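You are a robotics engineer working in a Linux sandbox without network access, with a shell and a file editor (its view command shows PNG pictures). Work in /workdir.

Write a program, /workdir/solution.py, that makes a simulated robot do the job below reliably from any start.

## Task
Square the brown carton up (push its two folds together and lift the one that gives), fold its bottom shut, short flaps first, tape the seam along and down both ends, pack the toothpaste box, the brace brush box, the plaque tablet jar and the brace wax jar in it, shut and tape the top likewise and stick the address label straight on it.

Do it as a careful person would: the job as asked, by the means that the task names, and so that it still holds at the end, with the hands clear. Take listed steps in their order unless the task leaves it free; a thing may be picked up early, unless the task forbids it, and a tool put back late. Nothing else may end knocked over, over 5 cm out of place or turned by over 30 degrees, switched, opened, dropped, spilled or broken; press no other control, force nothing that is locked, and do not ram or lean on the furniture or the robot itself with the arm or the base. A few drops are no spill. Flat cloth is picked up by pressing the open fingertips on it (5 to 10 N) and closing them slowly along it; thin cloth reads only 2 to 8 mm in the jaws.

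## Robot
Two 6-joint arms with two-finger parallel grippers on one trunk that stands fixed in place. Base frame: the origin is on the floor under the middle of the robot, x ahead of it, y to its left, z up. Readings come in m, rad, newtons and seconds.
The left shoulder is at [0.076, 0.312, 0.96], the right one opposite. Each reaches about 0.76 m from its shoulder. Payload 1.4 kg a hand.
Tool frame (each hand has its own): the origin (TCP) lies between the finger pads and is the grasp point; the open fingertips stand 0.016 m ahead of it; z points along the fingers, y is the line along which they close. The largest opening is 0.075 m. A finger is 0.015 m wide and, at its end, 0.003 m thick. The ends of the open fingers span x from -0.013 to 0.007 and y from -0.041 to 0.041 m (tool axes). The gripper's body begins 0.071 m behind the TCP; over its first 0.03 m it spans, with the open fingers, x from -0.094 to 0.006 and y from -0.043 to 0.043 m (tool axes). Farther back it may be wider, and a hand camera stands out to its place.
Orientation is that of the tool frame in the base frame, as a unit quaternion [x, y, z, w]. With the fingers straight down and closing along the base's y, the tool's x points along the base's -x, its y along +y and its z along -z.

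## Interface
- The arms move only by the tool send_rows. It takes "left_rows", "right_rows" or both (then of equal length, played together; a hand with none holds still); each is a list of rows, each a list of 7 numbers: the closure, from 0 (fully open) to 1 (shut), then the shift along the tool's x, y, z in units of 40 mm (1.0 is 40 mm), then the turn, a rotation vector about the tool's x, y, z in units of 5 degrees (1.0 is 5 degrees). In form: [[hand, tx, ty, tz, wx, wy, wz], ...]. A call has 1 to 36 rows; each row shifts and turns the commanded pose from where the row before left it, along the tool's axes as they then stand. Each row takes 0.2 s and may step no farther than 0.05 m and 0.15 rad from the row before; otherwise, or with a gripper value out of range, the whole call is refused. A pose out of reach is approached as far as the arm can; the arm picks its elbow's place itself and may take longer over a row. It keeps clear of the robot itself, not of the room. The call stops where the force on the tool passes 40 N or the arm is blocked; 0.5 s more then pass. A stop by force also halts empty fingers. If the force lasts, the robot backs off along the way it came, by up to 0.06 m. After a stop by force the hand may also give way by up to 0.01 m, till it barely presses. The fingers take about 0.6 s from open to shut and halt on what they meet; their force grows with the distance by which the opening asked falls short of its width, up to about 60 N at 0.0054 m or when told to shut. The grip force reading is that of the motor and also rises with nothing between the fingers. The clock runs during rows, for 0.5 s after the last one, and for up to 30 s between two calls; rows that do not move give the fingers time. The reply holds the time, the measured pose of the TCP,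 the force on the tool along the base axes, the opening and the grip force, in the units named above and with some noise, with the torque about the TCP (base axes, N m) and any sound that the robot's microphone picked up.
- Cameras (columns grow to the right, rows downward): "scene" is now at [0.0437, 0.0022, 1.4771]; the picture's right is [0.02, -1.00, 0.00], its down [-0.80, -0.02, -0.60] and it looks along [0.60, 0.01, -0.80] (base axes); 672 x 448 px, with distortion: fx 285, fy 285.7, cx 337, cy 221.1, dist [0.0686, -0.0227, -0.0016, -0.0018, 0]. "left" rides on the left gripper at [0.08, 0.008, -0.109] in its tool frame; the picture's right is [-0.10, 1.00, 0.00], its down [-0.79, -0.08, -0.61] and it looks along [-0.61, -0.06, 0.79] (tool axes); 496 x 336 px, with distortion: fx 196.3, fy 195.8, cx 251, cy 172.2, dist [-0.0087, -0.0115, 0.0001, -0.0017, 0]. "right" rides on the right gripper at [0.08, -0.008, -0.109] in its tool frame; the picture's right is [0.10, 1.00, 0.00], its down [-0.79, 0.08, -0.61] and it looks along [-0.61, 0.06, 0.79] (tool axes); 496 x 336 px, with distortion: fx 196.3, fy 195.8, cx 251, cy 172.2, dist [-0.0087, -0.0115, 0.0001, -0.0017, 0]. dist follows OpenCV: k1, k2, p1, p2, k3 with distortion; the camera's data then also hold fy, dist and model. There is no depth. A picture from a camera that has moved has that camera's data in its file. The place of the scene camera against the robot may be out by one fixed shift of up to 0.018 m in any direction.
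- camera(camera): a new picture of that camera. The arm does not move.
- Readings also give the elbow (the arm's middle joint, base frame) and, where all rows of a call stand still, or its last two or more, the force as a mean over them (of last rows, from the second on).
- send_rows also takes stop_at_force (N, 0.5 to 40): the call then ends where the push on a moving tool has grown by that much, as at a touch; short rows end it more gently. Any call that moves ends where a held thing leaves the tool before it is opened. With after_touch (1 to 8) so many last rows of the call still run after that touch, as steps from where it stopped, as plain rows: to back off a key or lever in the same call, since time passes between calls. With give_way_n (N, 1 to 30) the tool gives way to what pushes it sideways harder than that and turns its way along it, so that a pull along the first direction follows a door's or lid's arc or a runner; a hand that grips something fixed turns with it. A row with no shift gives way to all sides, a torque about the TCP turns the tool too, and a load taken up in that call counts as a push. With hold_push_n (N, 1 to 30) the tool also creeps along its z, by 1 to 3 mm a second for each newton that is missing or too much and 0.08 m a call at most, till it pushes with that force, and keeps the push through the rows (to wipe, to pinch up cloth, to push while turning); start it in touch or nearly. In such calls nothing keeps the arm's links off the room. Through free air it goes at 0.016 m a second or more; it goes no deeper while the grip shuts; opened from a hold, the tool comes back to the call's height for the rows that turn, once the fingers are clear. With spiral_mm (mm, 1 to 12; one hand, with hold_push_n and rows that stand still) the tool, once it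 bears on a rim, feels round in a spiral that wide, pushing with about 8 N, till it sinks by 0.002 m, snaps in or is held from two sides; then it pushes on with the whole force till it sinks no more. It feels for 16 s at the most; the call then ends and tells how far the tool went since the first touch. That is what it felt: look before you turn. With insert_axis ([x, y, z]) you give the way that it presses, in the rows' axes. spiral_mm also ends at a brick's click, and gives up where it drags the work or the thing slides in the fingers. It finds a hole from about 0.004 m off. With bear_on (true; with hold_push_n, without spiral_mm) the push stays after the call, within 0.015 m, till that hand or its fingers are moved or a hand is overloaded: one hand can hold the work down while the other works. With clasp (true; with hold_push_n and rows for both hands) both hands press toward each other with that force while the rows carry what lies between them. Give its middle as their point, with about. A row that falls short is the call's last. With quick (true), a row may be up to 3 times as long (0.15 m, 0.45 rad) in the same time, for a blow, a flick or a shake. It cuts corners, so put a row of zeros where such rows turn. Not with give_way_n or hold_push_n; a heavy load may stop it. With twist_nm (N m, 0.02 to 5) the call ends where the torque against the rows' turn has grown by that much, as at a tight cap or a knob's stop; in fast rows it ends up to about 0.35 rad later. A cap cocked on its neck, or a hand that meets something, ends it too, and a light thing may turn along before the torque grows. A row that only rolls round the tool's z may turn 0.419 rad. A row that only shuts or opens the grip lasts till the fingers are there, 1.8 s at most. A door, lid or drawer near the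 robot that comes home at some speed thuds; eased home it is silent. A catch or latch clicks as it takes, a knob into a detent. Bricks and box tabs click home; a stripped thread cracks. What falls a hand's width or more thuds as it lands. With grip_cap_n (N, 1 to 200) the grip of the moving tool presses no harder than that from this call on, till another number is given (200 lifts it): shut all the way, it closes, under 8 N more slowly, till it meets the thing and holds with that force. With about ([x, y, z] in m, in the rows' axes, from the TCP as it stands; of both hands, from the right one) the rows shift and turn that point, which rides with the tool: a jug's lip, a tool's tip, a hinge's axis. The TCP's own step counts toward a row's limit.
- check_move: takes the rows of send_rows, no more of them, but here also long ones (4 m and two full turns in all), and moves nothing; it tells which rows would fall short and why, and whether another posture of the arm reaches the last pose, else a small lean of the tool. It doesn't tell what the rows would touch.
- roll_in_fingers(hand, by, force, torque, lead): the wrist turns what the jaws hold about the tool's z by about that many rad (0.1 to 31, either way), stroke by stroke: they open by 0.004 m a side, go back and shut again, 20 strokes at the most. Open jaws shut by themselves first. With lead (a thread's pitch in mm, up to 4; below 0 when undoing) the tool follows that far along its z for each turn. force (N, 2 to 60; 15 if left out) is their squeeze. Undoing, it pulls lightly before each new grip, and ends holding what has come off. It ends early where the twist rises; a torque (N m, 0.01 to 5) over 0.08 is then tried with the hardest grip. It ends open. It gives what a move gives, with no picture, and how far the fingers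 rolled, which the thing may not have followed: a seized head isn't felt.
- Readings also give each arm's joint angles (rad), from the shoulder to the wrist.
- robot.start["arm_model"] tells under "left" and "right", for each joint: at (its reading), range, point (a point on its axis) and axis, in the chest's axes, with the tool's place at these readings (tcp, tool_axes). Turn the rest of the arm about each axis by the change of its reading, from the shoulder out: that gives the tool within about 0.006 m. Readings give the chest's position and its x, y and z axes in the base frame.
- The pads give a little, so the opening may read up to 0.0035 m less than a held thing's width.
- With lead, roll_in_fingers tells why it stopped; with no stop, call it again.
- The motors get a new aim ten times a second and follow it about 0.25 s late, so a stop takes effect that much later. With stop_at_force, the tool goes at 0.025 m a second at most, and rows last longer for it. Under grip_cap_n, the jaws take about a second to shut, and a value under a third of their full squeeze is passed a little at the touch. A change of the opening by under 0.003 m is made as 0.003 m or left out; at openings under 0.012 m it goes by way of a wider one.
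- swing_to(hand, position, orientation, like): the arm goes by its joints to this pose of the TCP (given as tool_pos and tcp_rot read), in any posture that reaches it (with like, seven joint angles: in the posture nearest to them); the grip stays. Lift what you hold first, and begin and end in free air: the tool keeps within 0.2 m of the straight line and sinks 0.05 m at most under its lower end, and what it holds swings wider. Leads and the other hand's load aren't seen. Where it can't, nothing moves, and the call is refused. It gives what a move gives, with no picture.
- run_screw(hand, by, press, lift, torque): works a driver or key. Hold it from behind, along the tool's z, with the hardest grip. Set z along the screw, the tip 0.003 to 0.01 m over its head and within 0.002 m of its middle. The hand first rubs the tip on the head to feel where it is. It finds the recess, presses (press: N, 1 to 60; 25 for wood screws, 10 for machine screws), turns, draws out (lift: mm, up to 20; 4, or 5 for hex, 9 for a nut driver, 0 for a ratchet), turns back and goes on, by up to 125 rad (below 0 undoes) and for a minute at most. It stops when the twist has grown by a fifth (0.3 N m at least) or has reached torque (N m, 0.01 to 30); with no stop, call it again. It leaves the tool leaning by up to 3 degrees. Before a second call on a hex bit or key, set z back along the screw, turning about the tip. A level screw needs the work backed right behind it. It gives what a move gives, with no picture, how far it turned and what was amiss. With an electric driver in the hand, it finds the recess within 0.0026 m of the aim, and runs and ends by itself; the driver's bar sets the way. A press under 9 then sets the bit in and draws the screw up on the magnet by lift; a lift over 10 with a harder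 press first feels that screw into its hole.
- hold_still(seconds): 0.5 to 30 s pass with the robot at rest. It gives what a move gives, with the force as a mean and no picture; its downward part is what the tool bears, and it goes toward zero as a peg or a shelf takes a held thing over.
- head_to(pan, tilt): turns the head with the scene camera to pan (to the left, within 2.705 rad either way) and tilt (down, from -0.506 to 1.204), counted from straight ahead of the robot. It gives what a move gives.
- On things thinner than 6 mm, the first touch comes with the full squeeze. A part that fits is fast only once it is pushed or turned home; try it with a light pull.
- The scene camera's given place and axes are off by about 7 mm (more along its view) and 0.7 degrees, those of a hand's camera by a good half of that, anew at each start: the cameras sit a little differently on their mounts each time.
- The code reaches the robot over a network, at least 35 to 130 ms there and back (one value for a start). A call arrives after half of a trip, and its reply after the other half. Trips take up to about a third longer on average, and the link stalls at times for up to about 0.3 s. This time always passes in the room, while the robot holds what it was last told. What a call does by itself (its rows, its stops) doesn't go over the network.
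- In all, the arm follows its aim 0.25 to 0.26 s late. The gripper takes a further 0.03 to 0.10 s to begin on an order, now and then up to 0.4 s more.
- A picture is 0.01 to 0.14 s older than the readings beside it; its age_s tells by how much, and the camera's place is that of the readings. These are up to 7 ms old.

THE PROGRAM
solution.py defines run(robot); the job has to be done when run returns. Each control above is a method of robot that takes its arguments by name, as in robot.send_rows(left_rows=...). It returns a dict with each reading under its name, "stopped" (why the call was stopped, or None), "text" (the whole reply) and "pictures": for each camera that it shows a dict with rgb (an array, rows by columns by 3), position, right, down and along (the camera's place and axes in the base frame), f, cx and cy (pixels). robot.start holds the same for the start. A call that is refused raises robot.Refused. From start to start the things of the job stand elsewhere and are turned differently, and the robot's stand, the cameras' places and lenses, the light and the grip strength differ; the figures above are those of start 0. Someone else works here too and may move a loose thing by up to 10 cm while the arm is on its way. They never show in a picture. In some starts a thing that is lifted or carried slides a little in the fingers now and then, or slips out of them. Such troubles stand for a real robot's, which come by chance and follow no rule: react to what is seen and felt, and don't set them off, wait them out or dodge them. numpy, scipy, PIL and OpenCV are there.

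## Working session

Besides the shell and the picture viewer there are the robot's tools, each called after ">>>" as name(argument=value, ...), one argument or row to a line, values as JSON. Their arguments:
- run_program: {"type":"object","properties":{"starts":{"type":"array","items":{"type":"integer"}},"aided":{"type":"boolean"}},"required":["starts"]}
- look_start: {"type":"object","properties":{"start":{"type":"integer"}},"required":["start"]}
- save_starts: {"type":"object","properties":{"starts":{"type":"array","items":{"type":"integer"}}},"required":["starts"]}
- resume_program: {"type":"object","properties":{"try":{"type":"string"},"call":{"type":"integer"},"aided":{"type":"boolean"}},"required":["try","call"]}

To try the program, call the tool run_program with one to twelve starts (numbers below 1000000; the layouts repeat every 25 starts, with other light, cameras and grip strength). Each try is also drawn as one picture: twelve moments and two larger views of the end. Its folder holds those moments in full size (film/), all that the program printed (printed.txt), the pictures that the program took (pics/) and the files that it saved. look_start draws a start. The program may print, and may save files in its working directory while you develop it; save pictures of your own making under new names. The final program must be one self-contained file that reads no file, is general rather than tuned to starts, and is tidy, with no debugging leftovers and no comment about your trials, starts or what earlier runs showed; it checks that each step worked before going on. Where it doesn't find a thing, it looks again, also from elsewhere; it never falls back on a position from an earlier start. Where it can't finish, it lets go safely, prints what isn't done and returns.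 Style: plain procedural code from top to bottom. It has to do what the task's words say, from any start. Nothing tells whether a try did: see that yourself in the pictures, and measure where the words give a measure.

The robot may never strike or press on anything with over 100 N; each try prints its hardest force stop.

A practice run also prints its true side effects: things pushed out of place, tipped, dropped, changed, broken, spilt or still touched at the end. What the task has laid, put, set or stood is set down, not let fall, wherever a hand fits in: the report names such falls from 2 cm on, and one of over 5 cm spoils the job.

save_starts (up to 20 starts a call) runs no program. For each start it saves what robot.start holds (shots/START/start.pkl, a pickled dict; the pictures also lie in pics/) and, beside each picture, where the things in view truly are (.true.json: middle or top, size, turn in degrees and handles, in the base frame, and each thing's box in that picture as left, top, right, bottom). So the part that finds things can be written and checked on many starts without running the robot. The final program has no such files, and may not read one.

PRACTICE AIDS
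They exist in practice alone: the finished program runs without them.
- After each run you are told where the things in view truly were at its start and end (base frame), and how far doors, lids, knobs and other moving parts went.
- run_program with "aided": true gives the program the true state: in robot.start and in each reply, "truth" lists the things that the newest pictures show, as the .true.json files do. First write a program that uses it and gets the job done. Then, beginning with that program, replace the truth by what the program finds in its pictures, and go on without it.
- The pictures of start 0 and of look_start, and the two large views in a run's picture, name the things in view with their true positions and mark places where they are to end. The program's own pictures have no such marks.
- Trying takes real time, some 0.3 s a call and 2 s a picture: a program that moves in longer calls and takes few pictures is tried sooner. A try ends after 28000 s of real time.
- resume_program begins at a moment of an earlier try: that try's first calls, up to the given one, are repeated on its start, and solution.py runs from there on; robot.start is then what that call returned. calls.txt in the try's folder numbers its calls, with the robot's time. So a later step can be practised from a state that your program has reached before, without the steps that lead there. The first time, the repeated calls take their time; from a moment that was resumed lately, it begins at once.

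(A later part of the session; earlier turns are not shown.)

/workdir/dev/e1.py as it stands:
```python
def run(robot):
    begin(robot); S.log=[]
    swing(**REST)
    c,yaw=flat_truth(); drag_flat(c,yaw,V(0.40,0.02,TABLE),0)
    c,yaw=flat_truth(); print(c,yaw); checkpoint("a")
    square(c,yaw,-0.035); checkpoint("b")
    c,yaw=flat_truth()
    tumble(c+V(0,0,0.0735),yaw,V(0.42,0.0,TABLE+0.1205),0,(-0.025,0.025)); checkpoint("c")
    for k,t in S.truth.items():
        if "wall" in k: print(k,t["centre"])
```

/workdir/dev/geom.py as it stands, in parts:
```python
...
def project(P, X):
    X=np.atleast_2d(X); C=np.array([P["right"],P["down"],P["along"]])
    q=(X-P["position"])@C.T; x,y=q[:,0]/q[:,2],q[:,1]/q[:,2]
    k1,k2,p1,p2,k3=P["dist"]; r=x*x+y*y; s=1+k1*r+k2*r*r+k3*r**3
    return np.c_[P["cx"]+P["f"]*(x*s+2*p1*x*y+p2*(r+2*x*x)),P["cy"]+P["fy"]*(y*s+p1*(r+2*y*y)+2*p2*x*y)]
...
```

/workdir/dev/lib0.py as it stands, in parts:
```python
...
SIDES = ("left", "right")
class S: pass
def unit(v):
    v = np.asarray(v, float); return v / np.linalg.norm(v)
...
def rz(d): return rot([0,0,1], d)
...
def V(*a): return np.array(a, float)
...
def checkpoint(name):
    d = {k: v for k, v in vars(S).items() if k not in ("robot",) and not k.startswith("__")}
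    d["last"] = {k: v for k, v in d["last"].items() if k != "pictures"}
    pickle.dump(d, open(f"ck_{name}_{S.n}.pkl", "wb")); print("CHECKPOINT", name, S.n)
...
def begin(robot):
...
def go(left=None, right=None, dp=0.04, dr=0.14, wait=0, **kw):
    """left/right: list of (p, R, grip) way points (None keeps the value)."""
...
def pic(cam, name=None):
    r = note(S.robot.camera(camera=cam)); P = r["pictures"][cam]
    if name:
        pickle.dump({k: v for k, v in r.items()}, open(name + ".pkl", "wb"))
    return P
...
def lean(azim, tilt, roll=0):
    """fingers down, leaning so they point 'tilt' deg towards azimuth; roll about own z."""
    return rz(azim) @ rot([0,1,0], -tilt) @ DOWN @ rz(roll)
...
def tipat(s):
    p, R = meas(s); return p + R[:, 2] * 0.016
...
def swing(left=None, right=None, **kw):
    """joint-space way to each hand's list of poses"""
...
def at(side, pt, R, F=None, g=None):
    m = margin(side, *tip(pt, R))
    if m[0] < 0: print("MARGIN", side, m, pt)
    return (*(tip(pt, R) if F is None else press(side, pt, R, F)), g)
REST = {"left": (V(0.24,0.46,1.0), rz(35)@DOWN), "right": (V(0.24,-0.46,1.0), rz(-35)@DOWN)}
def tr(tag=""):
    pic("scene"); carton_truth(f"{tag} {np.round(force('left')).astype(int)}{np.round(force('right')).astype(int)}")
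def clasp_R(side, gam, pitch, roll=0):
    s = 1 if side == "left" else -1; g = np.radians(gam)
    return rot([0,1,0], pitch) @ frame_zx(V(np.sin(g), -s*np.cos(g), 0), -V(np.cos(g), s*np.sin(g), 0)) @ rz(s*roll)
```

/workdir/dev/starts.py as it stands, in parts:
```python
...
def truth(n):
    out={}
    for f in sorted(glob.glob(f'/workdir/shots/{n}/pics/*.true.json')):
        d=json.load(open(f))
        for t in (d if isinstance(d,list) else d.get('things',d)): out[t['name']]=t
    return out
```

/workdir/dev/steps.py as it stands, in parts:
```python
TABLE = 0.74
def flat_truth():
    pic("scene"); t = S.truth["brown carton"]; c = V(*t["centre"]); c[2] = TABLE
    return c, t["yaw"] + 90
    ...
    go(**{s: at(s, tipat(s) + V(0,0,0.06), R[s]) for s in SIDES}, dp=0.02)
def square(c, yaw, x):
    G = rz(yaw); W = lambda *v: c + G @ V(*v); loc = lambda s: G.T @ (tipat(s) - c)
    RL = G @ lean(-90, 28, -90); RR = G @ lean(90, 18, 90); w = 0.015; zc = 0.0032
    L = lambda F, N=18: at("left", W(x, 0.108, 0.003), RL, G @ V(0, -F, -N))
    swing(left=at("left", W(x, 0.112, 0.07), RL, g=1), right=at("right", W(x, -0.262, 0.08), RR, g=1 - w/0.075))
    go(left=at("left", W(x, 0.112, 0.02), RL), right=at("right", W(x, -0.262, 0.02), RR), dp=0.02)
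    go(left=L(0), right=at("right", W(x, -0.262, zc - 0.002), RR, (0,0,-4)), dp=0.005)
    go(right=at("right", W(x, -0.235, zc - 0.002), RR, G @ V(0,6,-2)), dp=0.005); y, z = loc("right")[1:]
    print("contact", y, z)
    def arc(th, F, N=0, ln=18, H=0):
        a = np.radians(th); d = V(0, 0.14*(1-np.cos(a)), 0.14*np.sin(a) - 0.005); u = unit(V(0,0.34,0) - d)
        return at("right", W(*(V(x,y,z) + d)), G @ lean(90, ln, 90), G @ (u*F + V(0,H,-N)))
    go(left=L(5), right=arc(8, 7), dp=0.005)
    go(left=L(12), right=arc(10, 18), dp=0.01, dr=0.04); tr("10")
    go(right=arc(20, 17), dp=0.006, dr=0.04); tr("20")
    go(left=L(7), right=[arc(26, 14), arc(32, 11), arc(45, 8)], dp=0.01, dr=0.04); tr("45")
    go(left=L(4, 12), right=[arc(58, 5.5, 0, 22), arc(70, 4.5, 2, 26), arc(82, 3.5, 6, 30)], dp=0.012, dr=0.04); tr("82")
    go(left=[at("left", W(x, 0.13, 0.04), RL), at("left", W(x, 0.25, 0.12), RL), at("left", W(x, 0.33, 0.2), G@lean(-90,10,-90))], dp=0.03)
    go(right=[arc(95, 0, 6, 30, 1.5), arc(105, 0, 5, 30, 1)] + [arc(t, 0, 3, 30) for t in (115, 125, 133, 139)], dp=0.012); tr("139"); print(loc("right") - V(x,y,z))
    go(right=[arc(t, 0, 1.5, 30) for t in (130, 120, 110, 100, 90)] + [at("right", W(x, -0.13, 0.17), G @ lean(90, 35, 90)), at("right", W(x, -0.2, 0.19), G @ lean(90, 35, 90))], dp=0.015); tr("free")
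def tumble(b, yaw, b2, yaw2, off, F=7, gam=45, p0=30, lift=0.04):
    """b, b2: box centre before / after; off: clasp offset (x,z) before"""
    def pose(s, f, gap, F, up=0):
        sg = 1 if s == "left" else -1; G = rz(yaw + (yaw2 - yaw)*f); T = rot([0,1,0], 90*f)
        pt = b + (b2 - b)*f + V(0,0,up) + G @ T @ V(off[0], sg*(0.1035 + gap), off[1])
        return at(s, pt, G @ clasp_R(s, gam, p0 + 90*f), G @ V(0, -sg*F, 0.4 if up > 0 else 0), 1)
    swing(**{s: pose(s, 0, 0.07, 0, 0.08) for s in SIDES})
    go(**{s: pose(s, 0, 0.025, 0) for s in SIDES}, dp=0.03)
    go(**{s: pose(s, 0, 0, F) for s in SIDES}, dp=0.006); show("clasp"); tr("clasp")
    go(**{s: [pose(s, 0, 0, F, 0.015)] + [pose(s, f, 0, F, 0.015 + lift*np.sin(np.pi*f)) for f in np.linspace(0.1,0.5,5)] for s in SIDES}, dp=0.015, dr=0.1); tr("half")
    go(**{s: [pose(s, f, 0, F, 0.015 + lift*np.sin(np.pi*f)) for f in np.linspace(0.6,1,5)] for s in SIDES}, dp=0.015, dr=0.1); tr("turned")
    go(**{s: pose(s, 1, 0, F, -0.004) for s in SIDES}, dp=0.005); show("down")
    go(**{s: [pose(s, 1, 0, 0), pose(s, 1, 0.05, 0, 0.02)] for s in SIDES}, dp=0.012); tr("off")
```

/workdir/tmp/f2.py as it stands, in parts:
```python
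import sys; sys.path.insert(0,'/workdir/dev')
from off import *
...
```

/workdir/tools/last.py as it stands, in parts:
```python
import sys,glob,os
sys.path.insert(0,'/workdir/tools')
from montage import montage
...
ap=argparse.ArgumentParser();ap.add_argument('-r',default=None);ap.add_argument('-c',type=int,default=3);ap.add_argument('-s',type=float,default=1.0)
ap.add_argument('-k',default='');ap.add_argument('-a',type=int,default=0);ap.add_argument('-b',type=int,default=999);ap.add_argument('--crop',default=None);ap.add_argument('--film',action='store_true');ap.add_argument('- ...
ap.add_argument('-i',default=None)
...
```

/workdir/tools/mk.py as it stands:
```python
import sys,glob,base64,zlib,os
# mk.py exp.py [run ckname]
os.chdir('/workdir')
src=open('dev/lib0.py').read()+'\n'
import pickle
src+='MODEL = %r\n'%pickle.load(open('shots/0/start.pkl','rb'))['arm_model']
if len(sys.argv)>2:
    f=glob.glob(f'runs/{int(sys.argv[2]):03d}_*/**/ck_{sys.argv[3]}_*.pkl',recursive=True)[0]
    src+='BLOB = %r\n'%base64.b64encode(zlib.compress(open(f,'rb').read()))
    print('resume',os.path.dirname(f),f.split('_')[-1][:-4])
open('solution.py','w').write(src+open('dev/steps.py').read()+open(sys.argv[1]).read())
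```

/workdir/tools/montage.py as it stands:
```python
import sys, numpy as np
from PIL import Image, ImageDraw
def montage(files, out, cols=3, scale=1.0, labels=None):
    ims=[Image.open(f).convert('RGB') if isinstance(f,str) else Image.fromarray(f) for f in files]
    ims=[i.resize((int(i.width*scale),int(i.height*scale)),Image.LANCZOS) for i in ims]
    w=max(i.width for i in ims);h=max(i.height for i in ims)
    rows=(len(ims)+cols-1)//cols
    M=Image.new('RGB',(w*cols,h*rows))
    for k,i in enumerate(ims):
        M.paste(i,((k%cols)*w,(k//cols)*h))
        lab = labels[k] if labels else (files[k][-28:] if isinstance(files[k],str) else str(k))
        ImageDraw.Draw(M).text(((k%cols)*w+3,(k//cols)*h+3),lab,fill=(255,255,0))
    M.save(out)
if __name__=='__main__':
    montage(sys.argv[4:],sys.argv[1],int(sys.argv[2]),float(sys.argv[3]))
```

View /workdir/runs/029_start1/film.png

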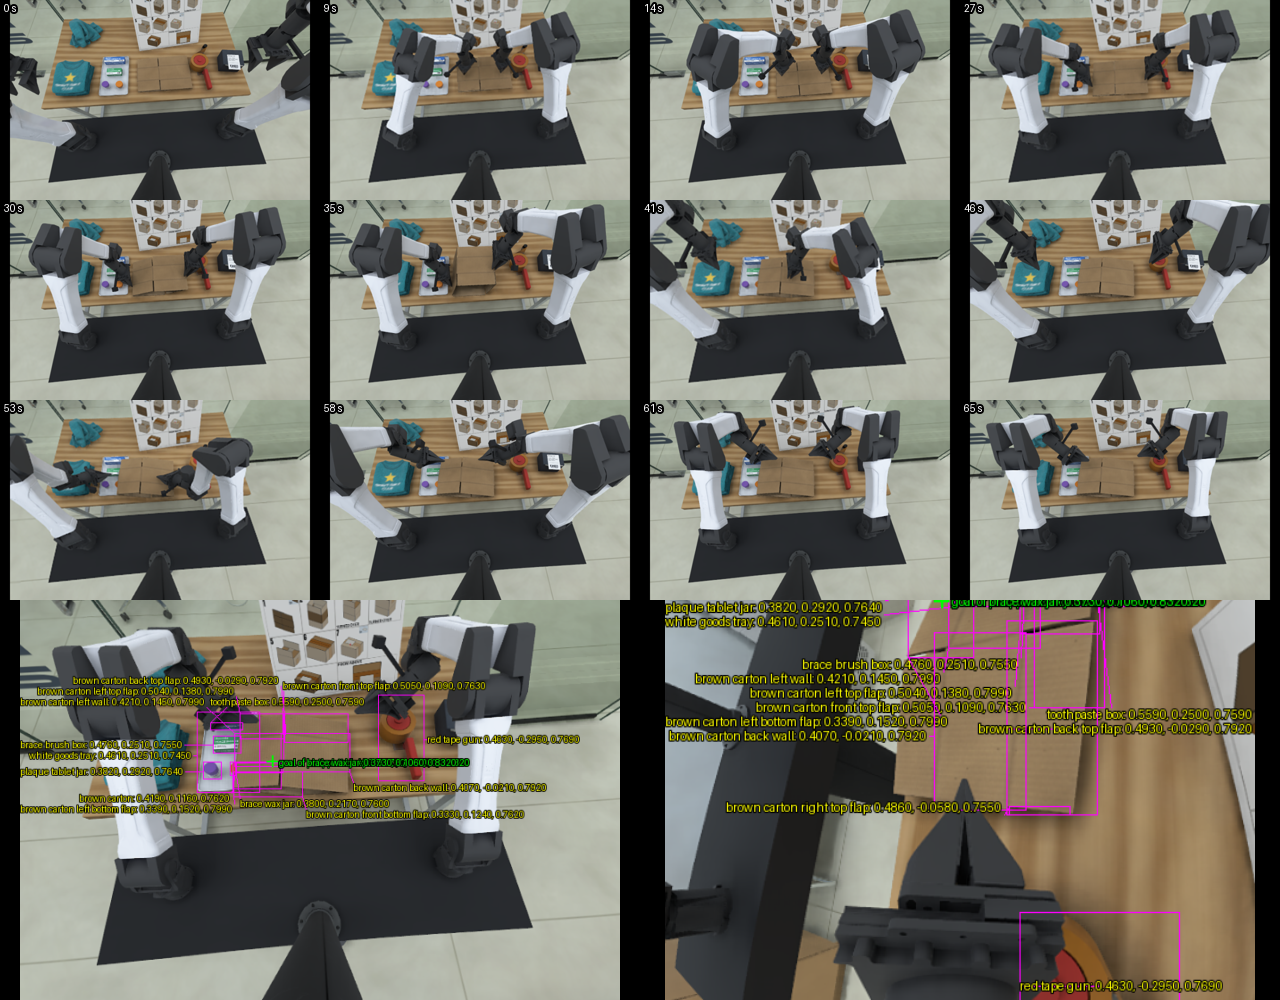

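```bash
cd /workdir; python3 - <<'E'
s=open('dev/steps.py').read()
a=s.index("def square("); b=s.index("def tumble(")
new='''def square(c, yaw, x):
    G = rz(yaw); W = lambda *v: c + G @ V(*v); loc = lambda s: G.T @ (tipat(s) - c)
    RL = G @ lean(-90, 28, -90); RR = G @ lean(90, 18, 90); w = 0.015; zc = 0.0032
    L = lambda F, N=18: at("left", W(x, 0.108, 0.003), RL, G @ V(0, -F, -N))
    swing(left=at("left", W(x, 0.112, 0.07), RL, g=1), right=at("right", W(x, -0.262, 0.08), RR, g=1 - w/0.075))
    go(left=at("left", W(x, 0.112, 0.02), RL), right=at("right", W(x, -0.262, 0.02), RR), dp=0.02)
    go(left=L(0), right=at("right", W(x, -0.262, zc - 0.002), RR, (0,0,-4)), dp=0.005); z = loc("right")[2]; print("table", loc("left"), loc("right"))
    go(right=at("right", W(x, -0.235, zc - 0.002), RR, G @ V(0,6,-2)), dp=0.005); y = loc("right")[1]
    def rep(tag): tr(f"{tag} {np.round(loc('left')*1000).astype(int)}{np.round(loc('right')*1000).astype(int)}")
    rep("contact")
    def arc(th, F, N=0, ln=18, H=0):
        a = np.radians(th); d = V(0, 0.14*(1-np.cos(a)), 0.14*np.sin(a) - 0.005); u = unit(V(0,0.34,0) - d)
        return at("right", W(*(V(x,y,z) + d)), G @ lean(90, ln, 90), G @ (u*F + V(0,H,-N)))
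    go(left=L(5), right=arc(8, 7), dp=0.005)
    go(left=L(12), right=arc(10, 18), dp=0.01, dr=0.04); rep("10")
    go(right=arc(20, 17), dp=0.006, dr=0.04); rep("20")
    go(left=L(7), right=[arc(26, 14), arc(32, 11), arc(45, 8)], dp=0.01, dr=0.04); rep("45")
    go(left=L(4, 14), right=[arc(58, 6, 0, 22), arc(70, 5, 0, 26)], dp=0.012, dr=0.04); rep("70")
    go(right=[arc(80, 4.5, 0, 30)], dp=0.012, dr=0.04); rep("80")
    go(right=[arc(90, 4.5, 0, 30)], dp=0.012, dr=0.04); rep("90")
    go(right=[arc(95, 4, 3, 30)], dp=0.012, dr=0.04); rep("95")
    go(left=[at("left", W(x, 0.13, 0.04), RL), at("left", W(x, 0.25, 0.12), RL), at("left", W(x, 0.33, 0.2), G@lean(-90,10,-90))], dp=0.03); rep("off")
    go(right=[arc(105, 0, 5, 30, 1)] + [arc(t, 0, 3, 30) for t in (115, 125)], dp=0.012); rep("125")
    go(right=[arc(t, 0, 3, 30) for t in (133, 139)], dp=0.012); rep("139")
    go(right=[arc(t, 0, 1.5, 30) for t in (130, 120, 110, 100, 90)] + [at("right", W(x, -0.13, 0.17), G @ lean(90, 35, 90)), at("right", W(x, -0.2, 0.19), G @ lean(90, 35, 90))], dp=0.015); tr("free")
'''
open('dev/steps.py','w').write(s[:a]+new+s[b:])
open('dev/e1.py','w').write('''def run(robot):
    begin(robot); S.log=[]
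    c,yaw=flat_truth(); print(c,yaw)
    square(c,yaw,-0.04); checkpoint("b")
''')
E
python3 tools/mk.py dev/e1.py 29 a
```

```text
resume runs/029_start1 9
```

>>> resume_program(
  try="runs/029_start1",
  call=9,
  aided=true,
)

```text
start 1: the program ran to its end; ended at 50 s after 29 calls; force stops 0; side effects: none; picture: runs/030_start1/film.png
truly, at the start (base frame, m): brown carton middle [0.454, 0.01, 0.742], turned -90.0 degrees; toothpaste box middle [0.559, 0.249, 0.759], turned -91.0 degrees; brown carton inside top [0.409, 0.01, 0.813], turned -90.0 degrees; brace brush box middle [0.476, 0.251, 0.755], turned -91.0 degrees; plaque tablet jar middle [0.382, 0.292, 0.764], turned -91.0 degrees; brace wax jar middle [0.381, 0.214, 0.76], turned -91.0 degrees; address label middle [0.452, -0.475, 0.815], turned -99.0 degrees; folded teal t-shirt middle [0.444, 0.482, 0.792], turned -90.0 degrees; folded teal t-shirt middle [0.445, 0.483, 0.771], turned -89.0 degrees; label feeder middle [0.483, -0.479, 0.777], turned -99.0 degrees; folded teal t-shirt middle [0.449, 0.476, 0.75], turned -91.0 degrees; red tape gun middle [0.463, -0.299, 0.769], turned 2.0 degrees; brown carton back bottom flap middle [0.368, -0.13, 0.751], turned to 0.0 degrees (shut 90.0, open 0.0); white goods tray middle [0.461, 0.251, 0.745], turned -91.0 degrees; brown carton back wall middle [0.454, -0.13, 0.751], turned to 178.0 degrees (shut 90.0, open 0.0)
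truly, at the end (base frame, m): brown carton middle [0.42, 0.025, 0.742], turned -92.0 degrees; toothpaste box middle [0.559, 0.249, 0.759], turned -91.0 degrees; brown carton inside top [0.376, 0.026, 0.813], turned -92.0 degrees; brace brush box middle [0.476, 0.251, 0.755], turned -91.0 degrees; plaque tablet jar middle [0.382, 0.292, 0.764], turned -91.0 degrees; brace wax jar middle [0.381, 0.214, 0.76], turned -91.0 degrees; address label middle [0.452, -0.475, 0.815], turned -99.0 degrees; brown carton right wall middle [0.417, -0.088, 0.813], turned to 80.7 degrees (shut 90.0, open 0.0); brown carton right bottom flap middle [0.335, -0.086, 0.812], turned to -0.0 degrees (shut 90.0, open 0.0); brown carton right top flap middle [0.499, -0.091, 0.812], turned to -0.0 degrees (shut 90.0, open 0.0); brown carton back wall middle [0.42, 0.002, 0.884], turned to 99.3 degrees (shut 90.0, open 0.0); brown carton back bottom flap middle [0.333, 0.005, 0.884], turned to 0.0 degrees (shut 90.0, open 0.0); folded teal t-shirt middle [0.444, 0.482, 0.792], turned -90.0 degrees; red tape gun middle [0.463, -0.295, 0.769], turned 1.0 degrees; brown carton back top flap middle [0.506, 0.0, 0.884], turned to 0.0 degrees (shut 90.0, open 0.0); folded teal t-shirt middle [0.445, 0.483, 0.771], turned -89.0 degrees
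truly, parts that move: brown carton back bottom flap turns from 90 (shut) to 0 (open) degrees: 0 at the start, 0 to 0 on the way, 0 at the end; brown carton back wall turns from 90 (shut) to 0 (open) degrees: 178 at the start, 45 to 178 on the way, 99.3 at the end; brown carton left wall turns from 90 (shut) to 0 (open) degrees: 2 at the start, 2 to 135 on the way, 135 at the end; brown carton left bottom flap turns from 90 (shut) to 0 (open) degrees: 0 at the start, 0 to 3.6 on the way, 1.4 at the end; brown carton left top flap turns from 90 (shut) to 0 (open) degrees: 0 at the start, 0 to 0 on the way, 0 at the end; brown carton back top flap turns from 90 (shut) to 0 (open) degrees: 0 at the start, 0 to 0 on the way, 0 at the end; brown carton front bottom flap turns from 90 (shut) to 0 (open) degrees: 0 at the start, 0 to 0.4 on the way, 0.4 at the end; brown carton front top flap turns from 90 (shut) to 0 (open) degrees: 0 at the start, 0 to 0 on the way, 0 at the end
[0.419 0.018 0.74 ] 1.0
table [-0.045  0.12   0.001] [-0.039 -0.264  0.009]
[15] contact [-46 120   1][ -39 -213    8] [ 0  2 20][ 1 -1  0] LW=2 |  [0.423, 0.034, 0.742] yaw -92.0 tilt 0
[18] 10 [-46 115   3][ -36 -200   30] [ 0 12 20][  2 -16   1] LW=2 |  [0.426, 0.039, 0.748] yaw -92.0 tilt 3
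[20] 20 [-46 115   3][ -34 -198   52] [ 0 12 18][  2 -16   1] LW=2 |  [0.426, 0.04, 0.754] yaw -92.0 tilt 7
[22] 45 [-46 117   2][ -38 -189   97] [ 0  9 20][  0 -12   2] LW=2 |  [0.425, 0.041, 0.768] yaw -92.0 tilt 15
[24] 70 [-46 118   3][ -38 -157  127] [ 0  4 14][ 0 -6  1] LW=61 |  [0.422, 0.036, 0.742] yaw -94.0 tilt 0
[26] 80 [-46 118   3][-39 -94 146] [ 0  6 18][-1 -3  4] LBF=4 LW=80 |  [0.422, 0.035, 0.742] yaw -94.0 tilt 0
[28] 90 [-46 118   3][-38 -71 149] [ 0  6 16][ 1 -5  4] LBF=3 LW=88 |  [0.422, 0.034, 0.742] yaw -94.0 tilt 0
[30] 95 [-46 117   3][-38 -70 148] [-1  7 14][ 2 -6 10] LBF=3 LW=89 |  [0.422, 0.034, 0.742] yaw -94.0 tilt 0
[32] off [-41 329 198][-37 -57 149] [1 0 0][ 0 -2  6] LBF=2 LW=94 RW=94 |  [0.421, 0.035, 0.742] yaw -93.0 tilt 0
[34] 125 [-41 329 198][-40  14 127] [0 0 0][0 0 3] LW=125 RW=125 |  [0.421, 0.035, 0.742] yaw -93.0 tilt 0
[36] 139 [-41 329 198][-39  35 111] [0 0 0][ 0 -3  9] LW=135 RW=135 |  [0.421, 0.036, 0.742] yaw -93.0 tilt 0
[38] free [ 0  0 -1][1 1 0] RW=81 |  [0.42, 0.025, 0.742] yaw -92.0 tilt 0
CHECKPOINT b 38
```

```bash
cd /workdir; head -12 runs/025_start1/printed.txt | cut -c1-220; echo; head -24 runs/024_start1/printed.txt | cut -c1-200; awk '/^def run/,0' runs/025_start1/solution.py | head -40
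```

```text
[29] 10 L[ -7 111   3] R[   2 -220   21] [-1. 12. 20.][  1. -17.   1.] LW=8 RW=8 |  [0.398, 0.054, 0.742] yaw -85.0 tilt 0
[31] 22 L[ -7 113   2] R[   2 -221   45] [-1.  8. 19.][ 2. -9.  0.] LW=10 RW=10 |  [0.398, 0.055, 0.748] yaw -85.0 tilt 4
[33] 45 L[ -7 113   3] R[   3 -211   89] [ 0.  5. 16.][  1. -11.   2.] LW=10 RW=10 |  [0.398, 0.056, 0.761] yaw -85.0 tilt 11
[35] 70 L[ -7 113   3] R[  -1 -146  126] [-1.  6. 14.][ 0. -4.  4.] LW=65 RW=65 |  [0.398, 0.052, 0.742] yaw -86.0 tilt 0
[37] 82 L[ -7 113   3] R[  -2 -117  134] [-1.  5. 13.][-2. -4.  9.] LW=79 RW=79 |  [0.398, 0.052, 0.743] yaw -86.0 tilt 1
[39] off L[ -1 219 117] R[  -2 -115  135] [-1. -1. -1.][-0. -4.  8.] LW=78 RW=78 |  [0.398, 0.052, 0.742] yaw -85.0 tilt 0
CHECKPOINT c 39
[41] 114 L[ -1 219 117] R[ -2 -29 129] [ 0. -1. -1.][-0. -0.  4.] LTF=2 LW=114 RW=114 |  [0.398, 0.052, 0.742] yaw -85.0 tilt 0
[43] 90 L[ -1 219 117] R[ -1 -83 140] [0. 1. 1.][ 1. -0.  3.] LTF=2 LW=92 RW=92 |  [0.398, 0.052, 0.742] yaw -85.0 tilt 0
[45] free L[ -1 219 117] R[  -1 -130  185] [-0.  0.  0.][-1.  1. -0.] LTF=2 LW=56 RW=56 |  [0.397, 0.056, 0.742] yaw -86.0 tilt 0
CHECKPOINT d 45

25 w0.0040  11:2 13:2 15:2 18:2 22:2 24:12 [  -2 -265    0] [  -1 -224    1] [  10 -212   27]
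25 w0.0063  10:2 13:2 16:2 17:2 21:11 [  -1 -264    0] [  -2 -224    2] [   8 -214   27]
25 w0.0099  10:2 12:10 [  -1 -265    1] [  -2 -225    3] [   4 -219   23]
18 w0.0106  9:2 13:2 15:2 16:10 [  -2 -264    1] [  -1 -226    2] [   4 -218   23]
18 w0.0149  11:2 12:2 12:10 [  -2 -264    1] [  -1 -227    3] [   2 -221   24]
18 w0.0201  11:2 13:4 [  -2 -264    2] [  -3 -229    3] [   1 -225   22]
12 w0.0231  10:2 13:5 [  -3 -263    1] [   1 -231    3] [   3 -226   23]
def run(robot):
    begin(robot); S.log=[]; S.model=MODEL
    t = S.truth["brown carton"]; c = V(*t["centre"]); c[2]=0.74; G = rz(t["yaw"]+90)
    W = lambda *v: c + G @ V(*v)
    loc=lambda s: G.T@(tipat(s)-c)
    mm=lambda s: np.round(loc(s)*1000).astype(int)
    def tr(tag): pic("scene"); carton_truth(f"{tag} L{mm('left')} R{mm('right')} {np.round(force('left'))}{np.round(force('right'))}")
    x=0
    RL=G@lean(-90,28,-90)
    L=lambda F,N=18: press("left",W(x,0.106,0.003),RL,G@V(0,-F,-N))
    ln,w=18,0.015
    RR=G@lean(90,ln,90)
    g=1-w/0.075; zc=(w/2+0.003)*np.sin(np.radians(ln))
    go(left=L(0),right=tip(W(x,-0.262,0.03),RR)+(0.7,),dp=0.02); go(right=(None,None,g),wait=3)
    go(right=press("right",W(x,-0.262,zc-0.002),RR,(0,0,-4)),dp=0.005)
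    go(right=press("right",W(x,-0.235,zc-0.002),RR,G@V(0,6,-2)),dp=0.005); y=loc("right")[1]; z=loc("right")[2]
    def arc(th,F,N=0,ln=18):
        a=np.radians(th); d=V(0,0.14*(1-np.cos(a)),0.14*np.sin(a)-0.005); u=unit(V(0,0.34,0)-d)
        return press("right",W(*(V(x,y,z)+d)),G@lean(90,ln,90),G@(u*F-V(0,0,N)))
    go(left=L(5),right=arc(8,7),dp=0.005)
    go(left=L(12),right=arc(10,18),dp=0.01,dr=0.04); tr("10")
    go(left=L(6),right=[arc(14,12),arc(22,8)],dp=0.01,dr=0.04); tr("22")
    go(left=L(4,12),right=[arc(32,6),arc(45,5)],dp=0.012,dr=0.04); tr("45")
    go(right=[arc(58,4,0,22),arc(70,3,2,26)],dp=0.012,dr=0.04); tr("70")
    go(right=[arc(82,3,6,30)],dp=0.012,dr=0.04); tr("82")
    go(left=[tip(W(x,0.13,0.04),RL),tip(W(x,0.22,0.12),RL)],dp=0.02); tr("off")
    checkpoint("c")
    go(right=[arc(95,1.5,6,30),arc(105,1,5,30),arc(114,0,4,30)],dp=0.012); tr("114")
    go(right=[arc(102,0,3,30),arc(90,0,2,30)],dp=0.012); tr("90")
    go(right=tip(W(x,-0.13,0.19),G@lean(90,40,90)),dp=0.02); tr("free")
    checkpoint("d")
```

```bash
cd /workdir; cat dev/starts.py; python3 - <<'E'
import sys; sys.path.insert(0,'dev')
from starts import truth
import numpy as np
for n in range(20):
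    t=truth(n)
    def g(k):
        x=t.get(k)
        return "      -          " if x is None else f"{x['centre'][0]:.3f},{x['centre'][1]:+.3f},{x.get('yaw',0):4.0f}"
    print(n, '|'.join(g(k) for k in ("white goods tray","brace brush box","brown carton","red tape gun","label feeder","address label")))
print(set().union(*[truth(n).keys() for n in range(20)]))
E
```

```text
import json,glob,numpy as np
def truth(n):
    out={}
    for f in sorted(glob.glob(f'/workdir/shots/{n}/pics/*.true.json')):
        d=json.load(open(f))
        for t in (d if isinstance(d,list) else d.get('things',d)): out[t['name']]=t
    return out
0       -          |0.525,+0.240, -90|0.487,+0.011, -85|      -          |      -          |0.503,-0.472, -88
1 0.461,+0.251, -91|0.476,+0.251, -91|0.454,+0.010, -90|0.463,-0.299,   2|0.483,-0.479, -99|0.452,-0.475, -99
2       -          |0.475,+0.240, -90|0.430,-0.012, -77|      -          |      -          |0.426,-0.485, -94
3       -          |0.525,+0.240, -90|0.452,+0.008,-101|      -          |      -          |0.483,-0.469, -89
4       -          |0.575,+0.340, -90|      -          |0.573,-0.198,  -5|      -          |0.514,-0.378, -86
5       -          |0.530,+0.252, -91|0.494,+0.009, -80|0.502,-0.303,  -2|      -          |0.503,-0.472, -94
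6 0.460,+0.290, -90|0.475,+0.290, -90|      -          |0.473,-0.280,   4|0.541,-0.434, -87|0.509,-0.435, -87
7       -          |0.575,+0.340, -90|0.526,+0.094, -76|0.545,-0.209,   3|      -          |0.427,-0.380, -88
8 0.510,+0.290, -90|0.525,+0.290, -90|0.458,+0.038, -72|      -          |      -          |0.531,-0.434, -83
9 0.410,+0.240, -90|0.425,+0.240, -90|0.381,-0.007, -86|      -          |      -          |0.422,-0.474, -89
10       -          |0.525,+0.290, -90|0.496,+0.056, -79|0.502,-0.260,   6|      -          |0.445,-0.432, -95
11       -          |0.475,+0.240, -90|0.465,+0.020, -90|0.454,-0.288,   7|      -          |0.421,-0.470, -96
12       -          |0.475,+0.240, -90|0.408,-0.007, -94|0.470,-0.320,  -1|0.440,-0.469, -92|0.408,-0.468, -92
13       -          |0.525,+0.240, -90|0.471,-0.002, -81|      -          |      -          |0.412,-0.482, -91
14       -          |0.575,+0.240, -90|0.505,+0.009, -85|      -          |      -          |0.507,-0.484, -94
15 0.510,+0.240, -90|0.525,+0.240, -90|0.515,+0.020, -90|0.518,-0.315,   4|0.463,-0.487, -92|0.431,-0.486, -92
16 0.410,+0.240, -90|0.425,+0.240, -90|0.415,+0.020, -90|      -          |      -          |0.359,-0.480, -90
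17       -          |0.475,+0.190, -90|0.441,-0.041, -80|      -          |      -          |0.396,-0.533, -81
18       -          |0.582,+0.255, -92|0.508,+0.019, -91|      -          |      -          |0.548,-0.487, -85
19       -          |0.425,+0.240, -90|0.371,-0.003, -84|0.393,-0.344,  -2|0.441,-0.492, -92|0.409,-0.491, -92
{'brown carton front bottom flap', 'white goods tray', 'brown carton front top flap', 'brace wax jar', 'toothpaste box', 'folded teal t-shirt', 'brown carton right top flap', 'brown carton left top flap', 'red tape gun', 'brace brush box', 'brown carton right bottom flap', 'label feeder', 'brown carton', 'brown carton inside', 'brown carton back top flap', 'brown carton right wall', 'brown carton back bottom flap', 'brown carton left wall', 'brown carton left bottom flap', 'plaque tablet jar', 'address label', 'brown carton back wall'}
```

```bash
cd /workdir; cat > tools/ortho.py <<'E'
import sys,pickle,numpy as np,cv2
sys.path.insert(0,'/workdir/dev'); sys.path.insert(0,'/workdir/tools')
from geom import project
from montage import montage
def ortho(P,z=0.74,x0=0.2,x1=0.85,y0=-0.7,y1=0.5,res=0.002,grid=0.1):
    xs=np.arange(x1,x0,-res); ys=np.arange(y1,y0,-res); X,Y=np.meshgrid(xs,ys,indexing='ij')
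    uv=project(P,np.c_[X.ravel(),Y.ravel(),np.full(X.size,z)]).astype(np.float32).reshape(*X.shape,2)
    im=cv2.remap(np.ascontiguousarray(P['rgb']),uv[...,0],uv[...,1],cv2.INTER_CUBIC)
    if grid:
        for x in np.arange(np.ceil(x0/grid)*grid,x1,grid):
            for y in np.arange(np.ceil(y0/grid)*grid,y1,grid):
                cv2.drawMarker(im,(int((y1-y)/res),int((x1-x)/res)),(255,255,0),cv2.MARKER_CROSS,5)
            cv2.putText(im,f"{x:.1f}",(0,int((x1-x)/res)),0,0.35,(255,255,0))
        for y in np.arange(np.ceil(y0/grid)*grid,y1,grid): cv2.putText(im,f"{y:.1f}",(int((y1-y)/res)-10,im.shape[0]-3),0,0.35,(255,255,0))
    return im
if __name__=="__main__":
    ns=list(map(int,sys.argv[1:]))
    montage([ortho(pickle.load(open(f'/workdir/shots/{n}/start.pkl','rb'))['pictures']['scene']) for n in ns],'/workdir/tmp/m.png',2,1.0,[str(n) for n in ns])
E
python3 tools/ortho.py 19 1 15 7 12 6
```

```text
(no output)
```

View /workdir/tmp/m.png

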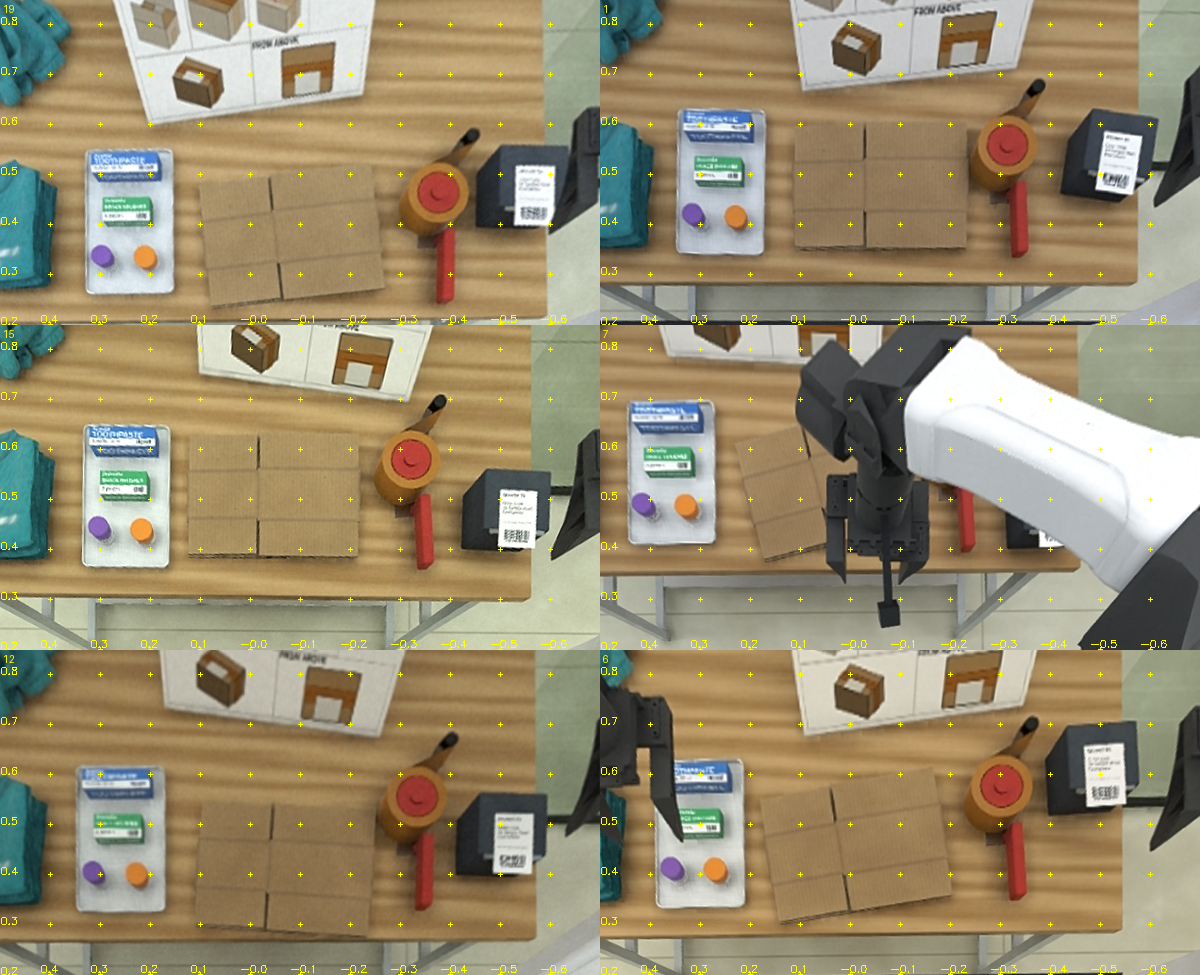

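```bash
cd /workdir
python3 - <<'E'
s=open('dev/steps.py').read()
s=s.replace('''[pose(s, 1, 0, 0), pose(s, 1, 0.05, 0, 0.02)]''','''[pose(s, 1, 0, 0), pose(s, 1, 0.015, 0, 0.0), pose(s, 1, 0.04, 0, 0.0, -20)]''').replace("def pose(s, f, gap, F, up=0):","def pose(s, f, gap, F, up=0, dp=0):").replace("p0 + 90*f)","p0 + 90*f + dp)")
open('dev/steps.py','w').write(s)
open('dev/e1.py','w').write('''def walls():
    pic("scene")
    for t in S.last["truth"]:
        if t["name"].startswith("brown"): print("  ",t["name"][13:],t.get("centre",t.get("top")),t.get("now"),t.get("yaw"),t.get("tilt"))
def run(robot):
    begin(robot); S.log=[]
    c,yaw=flat_truth(); print(c,yaw)
    tumble(c+V(0,-0.011,0.0735),yaw,V(0.42,0.0,TABLE+0.1205),0,(-0.025,0.025)); checkpoint("c")
    swing(**REST); walls()
''')
E
python3 tools/mk.py dev/e1.py 30 b
```

```text
resume runs/030_start1 38
```

>>> resume_program(
  try="runs/030_start1",
  call=38,
  aided=true,
)

```text
start 1: the program ran to its end; ended at 73 s after 14 calls; force stops 0; side effects: none; picture: runs/031_start1/film.png
truly, at the start (base frame, m): brown carton middle [0.454, 0.01, 0.742], turned -90.0 degrees; toothpaste box middle [0.559, 0.249, 0.759], turned -91.0 degrees; brown carton inside top [0.409, 0.01, 0.813], turned -90.0 degrees; brace brush box middle [0.476, 0.251, 0.755], turned -91.0 degrees; plaque tablet jar middle [0.382, 0.292, 0.764], turned -91.0 degrees; brace wax jar middle [0.381, 0.214, 0.76], turned -91.0 degrees; address label middle [0.452, -0.475, 0.815], turned -99.0 degrees; folded teal t-shirt middle [0.444, 0.482, 0.792], turned -90.0 degrees; folded teal t-shirt middle [0.445, 0.483, 0.771], turned -89.0 degrees; label feeder middle [0.483, -0.479, 0.777], turned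 -99.0 degrees; folded teal t-shirt middle [0.449, 0.476, 0.75], turned -91.0 degrees; red tape gun middle [0.463, -0.299, 0.769], turned 2.0 degrees; brown carton back bottom flap middle [0.368, -0.13, 0.751], turned to 0.0 degrees (shut 90.0, open 0.0); white goods tray middle [0.461, 0.251, 0.745], turned -91.0 degrees; brown carton back wall middle [0.454, -0.13, 0.751], turned to 178.0 degrees (shut 90.0, open 0.0)
truly, at the end (base frame, m): brown carton middle [0.413, 0.056, 0.742], turned -94.0 degrees; toothpaste box middle [0.559, 0.25, 0.759], turned -91.0 degrees; brown carton inside top [0.368, 0.059, 0.813], turned -94.0 degrees; brace brush box middle [0.476, 0.251, 0.755], turned -91.0 degrees; plaque tablet jar middle [0.382, 0.292, 0.764], turned -91.0 degrees; brace wax jar middle [0.38, 0.214, 0.76], turned -91.0 degrees; address label middle [0.452, -0.475, 0.815], turned -99.0 degrees; folded teal t-shirt middle [0.444, 0.482, 0.792], turned -90.0 degrees; folded teal t-shirt middle [0.445, 0.483, 0.771], turned -89.0 degrees; folded teal t-shirt middle [0.449, 0.476, 0.75], turned -91.0 degrees; label feeder middle [0.483, -0.479, 0.777], turned -99.0 degrees; red tape gun middle [0.463, -0.295, 0.769], turned 1.0 degrees; brown carton left bottom flap middle [0.336, 0.137, 0.809], turned to 1.5 degrees (shut 90.0, open 0.0); white goods tray middle [0.461, 0.251, 0.745], turned -91.0 degrees; brown carton left wall middle [0.418, 0.132, 0.809], turned to 68.3 degrees (shut 90.0, open 0.0); brown carton right bottom flap middle [0.322, -0.066, 0.808], turned to -0.0 degrees (shut 90.0, open 0.0)
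truly, parts that move: brown carton back bottom flap turns from 90 (shut) to 0 (open) degrees: 0 at the start, 0 to 0.1 on the way, 0.1 at the end; brown carton back wall turns from 90 (shut) to 0 (open) degrees: 178 at the start, 45 to 178 on the way, 111.7 at the end; brown carton left wall turns from 90 (shut) to 0 (open) degrees: 2 at the start, 2 to 135 on the way, 68.3 at the end; brown carton left bottom flap turns from 90 (shut) to 0 (open) degrees: 0 at the start, 0 to 3.6 on the way, 1.5 at the end; brown carton front bottom flap turns from 90 (shut) to 0 (open) degrees: 0 at the start, 0 to 0.4 on the way, 0.4 at the end; brown carton left top flap turns from 90 (shut) to 0 (open) degrees: 0 at the start, 0 to 0 on the way, -0 at the end; brown carton back top flap turns from 90 (shut) to 0 (open) degrees: 0 at the start, 0 to 0.1 on the way, 0.1 at the end; brown carton front top flap turns from 90 (shut) to 0 (open) degrees: 0 at the start, 0 to 0.1 on the way, 0.1 at the end
[0.42  0.025 0.74 ] -2.0
[42] clasp | l p=[0.378 0.118 0.85 ] e=[3 3 1] r=[ 0.3 -0.5  1.3] F=[1.1 1.8 0.3] w=0.0000 | r p=[ 0.37  -0.088  0.847] e=[ 0 -3 -5] r=[-1.   0.8 -1.1] F=[-0.1 -2.  -1.4] w=0.0000
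[43] clasp [1 2 0][ 0 -2 -1] LW=52 RW=52 |  [0.415, 0.029, 0.774] yaw -96.0 tilt 19
[45] half [-1  0  0][0 0 0] LBF=2 LW=70 RW=70 |  [0.413, 0.056, 0.742] yaw -94.0 tilt 0
[47] turned [-2  1  0][0 0 0] LBF=2 LW=70 RW=70 |  [0.413, 0.056, 0.742] yaw -94.0 tilt 0
[48] down | l p=[0.449 0.096 0.904] e=[-1  0  3] r=[-0.2 -0.   0.1] F=[-0.6 -1.   1.1] w=0.0000 | r p=[ 0.449 -0.094  0.904] e=[-1  2  3] r=[ 0.1 -0.4  0.4] F=[-1.2  0.   0.9] w=0.0000
[50] off [2 0 0][2 0 0] LBF=2 LW=68 RW=68 |  [0.413, 0.056, 0.742] yaw -94.0 tilt 0
CHECKPOINT c 50
    [0.413, 0.056, 0.742] None -94.0 0
   inside [0.368, 0.059, 0.813] None -94.0 None
   left bottom flap [0.336, 0.137, 0.809] 1.5 None None
   left wall [0.418, 0.132, 0.809] 68.3 None None
   right bottom flap [0.322, -0.066, 0.808] -0.0 None None
```

```bash
cd /workdir; python3 tools/last.py -k scene -c 2 -s 2 --crop 200,130,500,330 -i 0,1,2,3; cat runs/031_start1/calls.txt | tail -15 | cut -c1-150
```

```text
/workdir/runs/031_start1 4
38 49.7 s camera
39 49.9 s camera
40 54.5 s send_rows
41 56.0 s send_rows
42 58.2 s send_rows
43 58.4 s camera
44 61.4 s send_rows
45 61.5 s camera
46 64.2 s send_rows
47 64.4 s camera
48 66.1 s send_rows
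49 68.1 s send_rows
50 68.2 s camera
51 72.3 s send_rows
52 72.5 s camera
```

View /workdir/tmp/m.png

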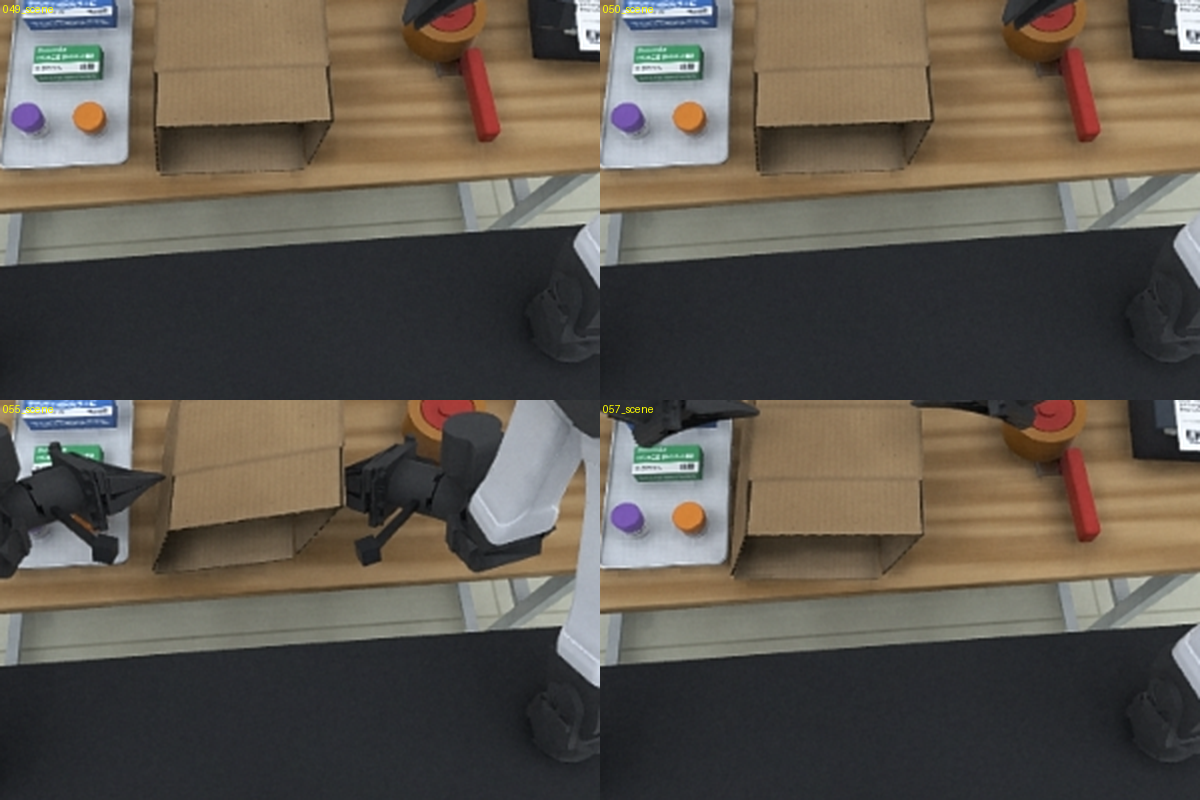

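```bash
cd /workdir; ls runs/031_start1/film; python3 - <<'E'
from PIL import Image
import glob
print([Image.open(f).size for f in sorted(glob.glob('/workdir/runs/031_start1/film/*'))][:3])
E
python3 tools/last.py --film -c 3 -s 1.5 --crop 170,20,470,260 -i 0,1,2,3,4,5
```

```text
00_14s.png
01_22s.png
02_33s.png
03_38s.png
04_43s.png
05_50s.png
06_50s.png
07_58s.png
08_62s.png
09_64s.png
10_72s.png
11_73s.png
[(640, 400), (640, 400), (640, 400)]
/workdir/runs/031_start1 6
```

View /workdir/tmp/m.png

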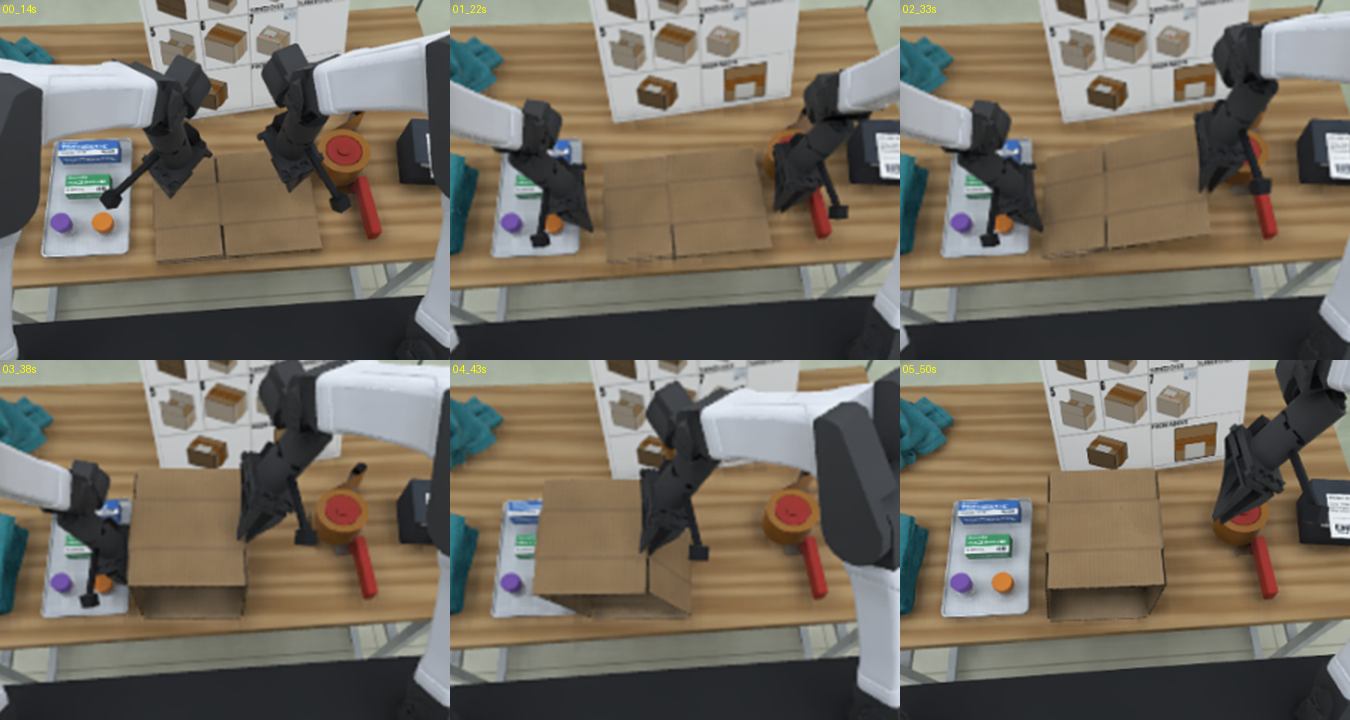

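```bash
cd /workdir; cat > dev/e1.py <<'E'
def run(robot):
    begin(robot); S.log=[]
    c,yaw=flat_truth(); print(c,yaw)
    b=c+V(0,-0.011,0.0735); G=rz(yaw); gam=45; p0=30
    def pose(s,gap,F,up=0):
        sg = 1 if s == "left" else -1
        return at(s, b+V(0,0,up)+G@V(-0.025,sg*(0.1035+gap)-0.004,0.025), G@clasp_R(s,gam,p0), G@V(0,-sg*F,0),1)
    def rep(t): tr(f"{t} {np.round(tipat('left')*1000).astype(int)}{np.round(tipat('right')*1000).astype(int)}")
    swing(**{s:pose(s,0.07,0,0.08) for s in SIDES}); rep("swing")
    go(**{s:pose(s,0.025,0) for s in SIDES},dp=0.03); rep("near")
    for gap,F in ((0.01,0),(0,0),(0,2),(0,4),(0,7)):
        go(**{s:pose(s,gap,F) for s in SIDES},dp=0.004); rep(f"{gap} {F}")
E
python3 tools/mk.py dev/e1.py 30 b
```

```text
resume runs/030_start1 38
```

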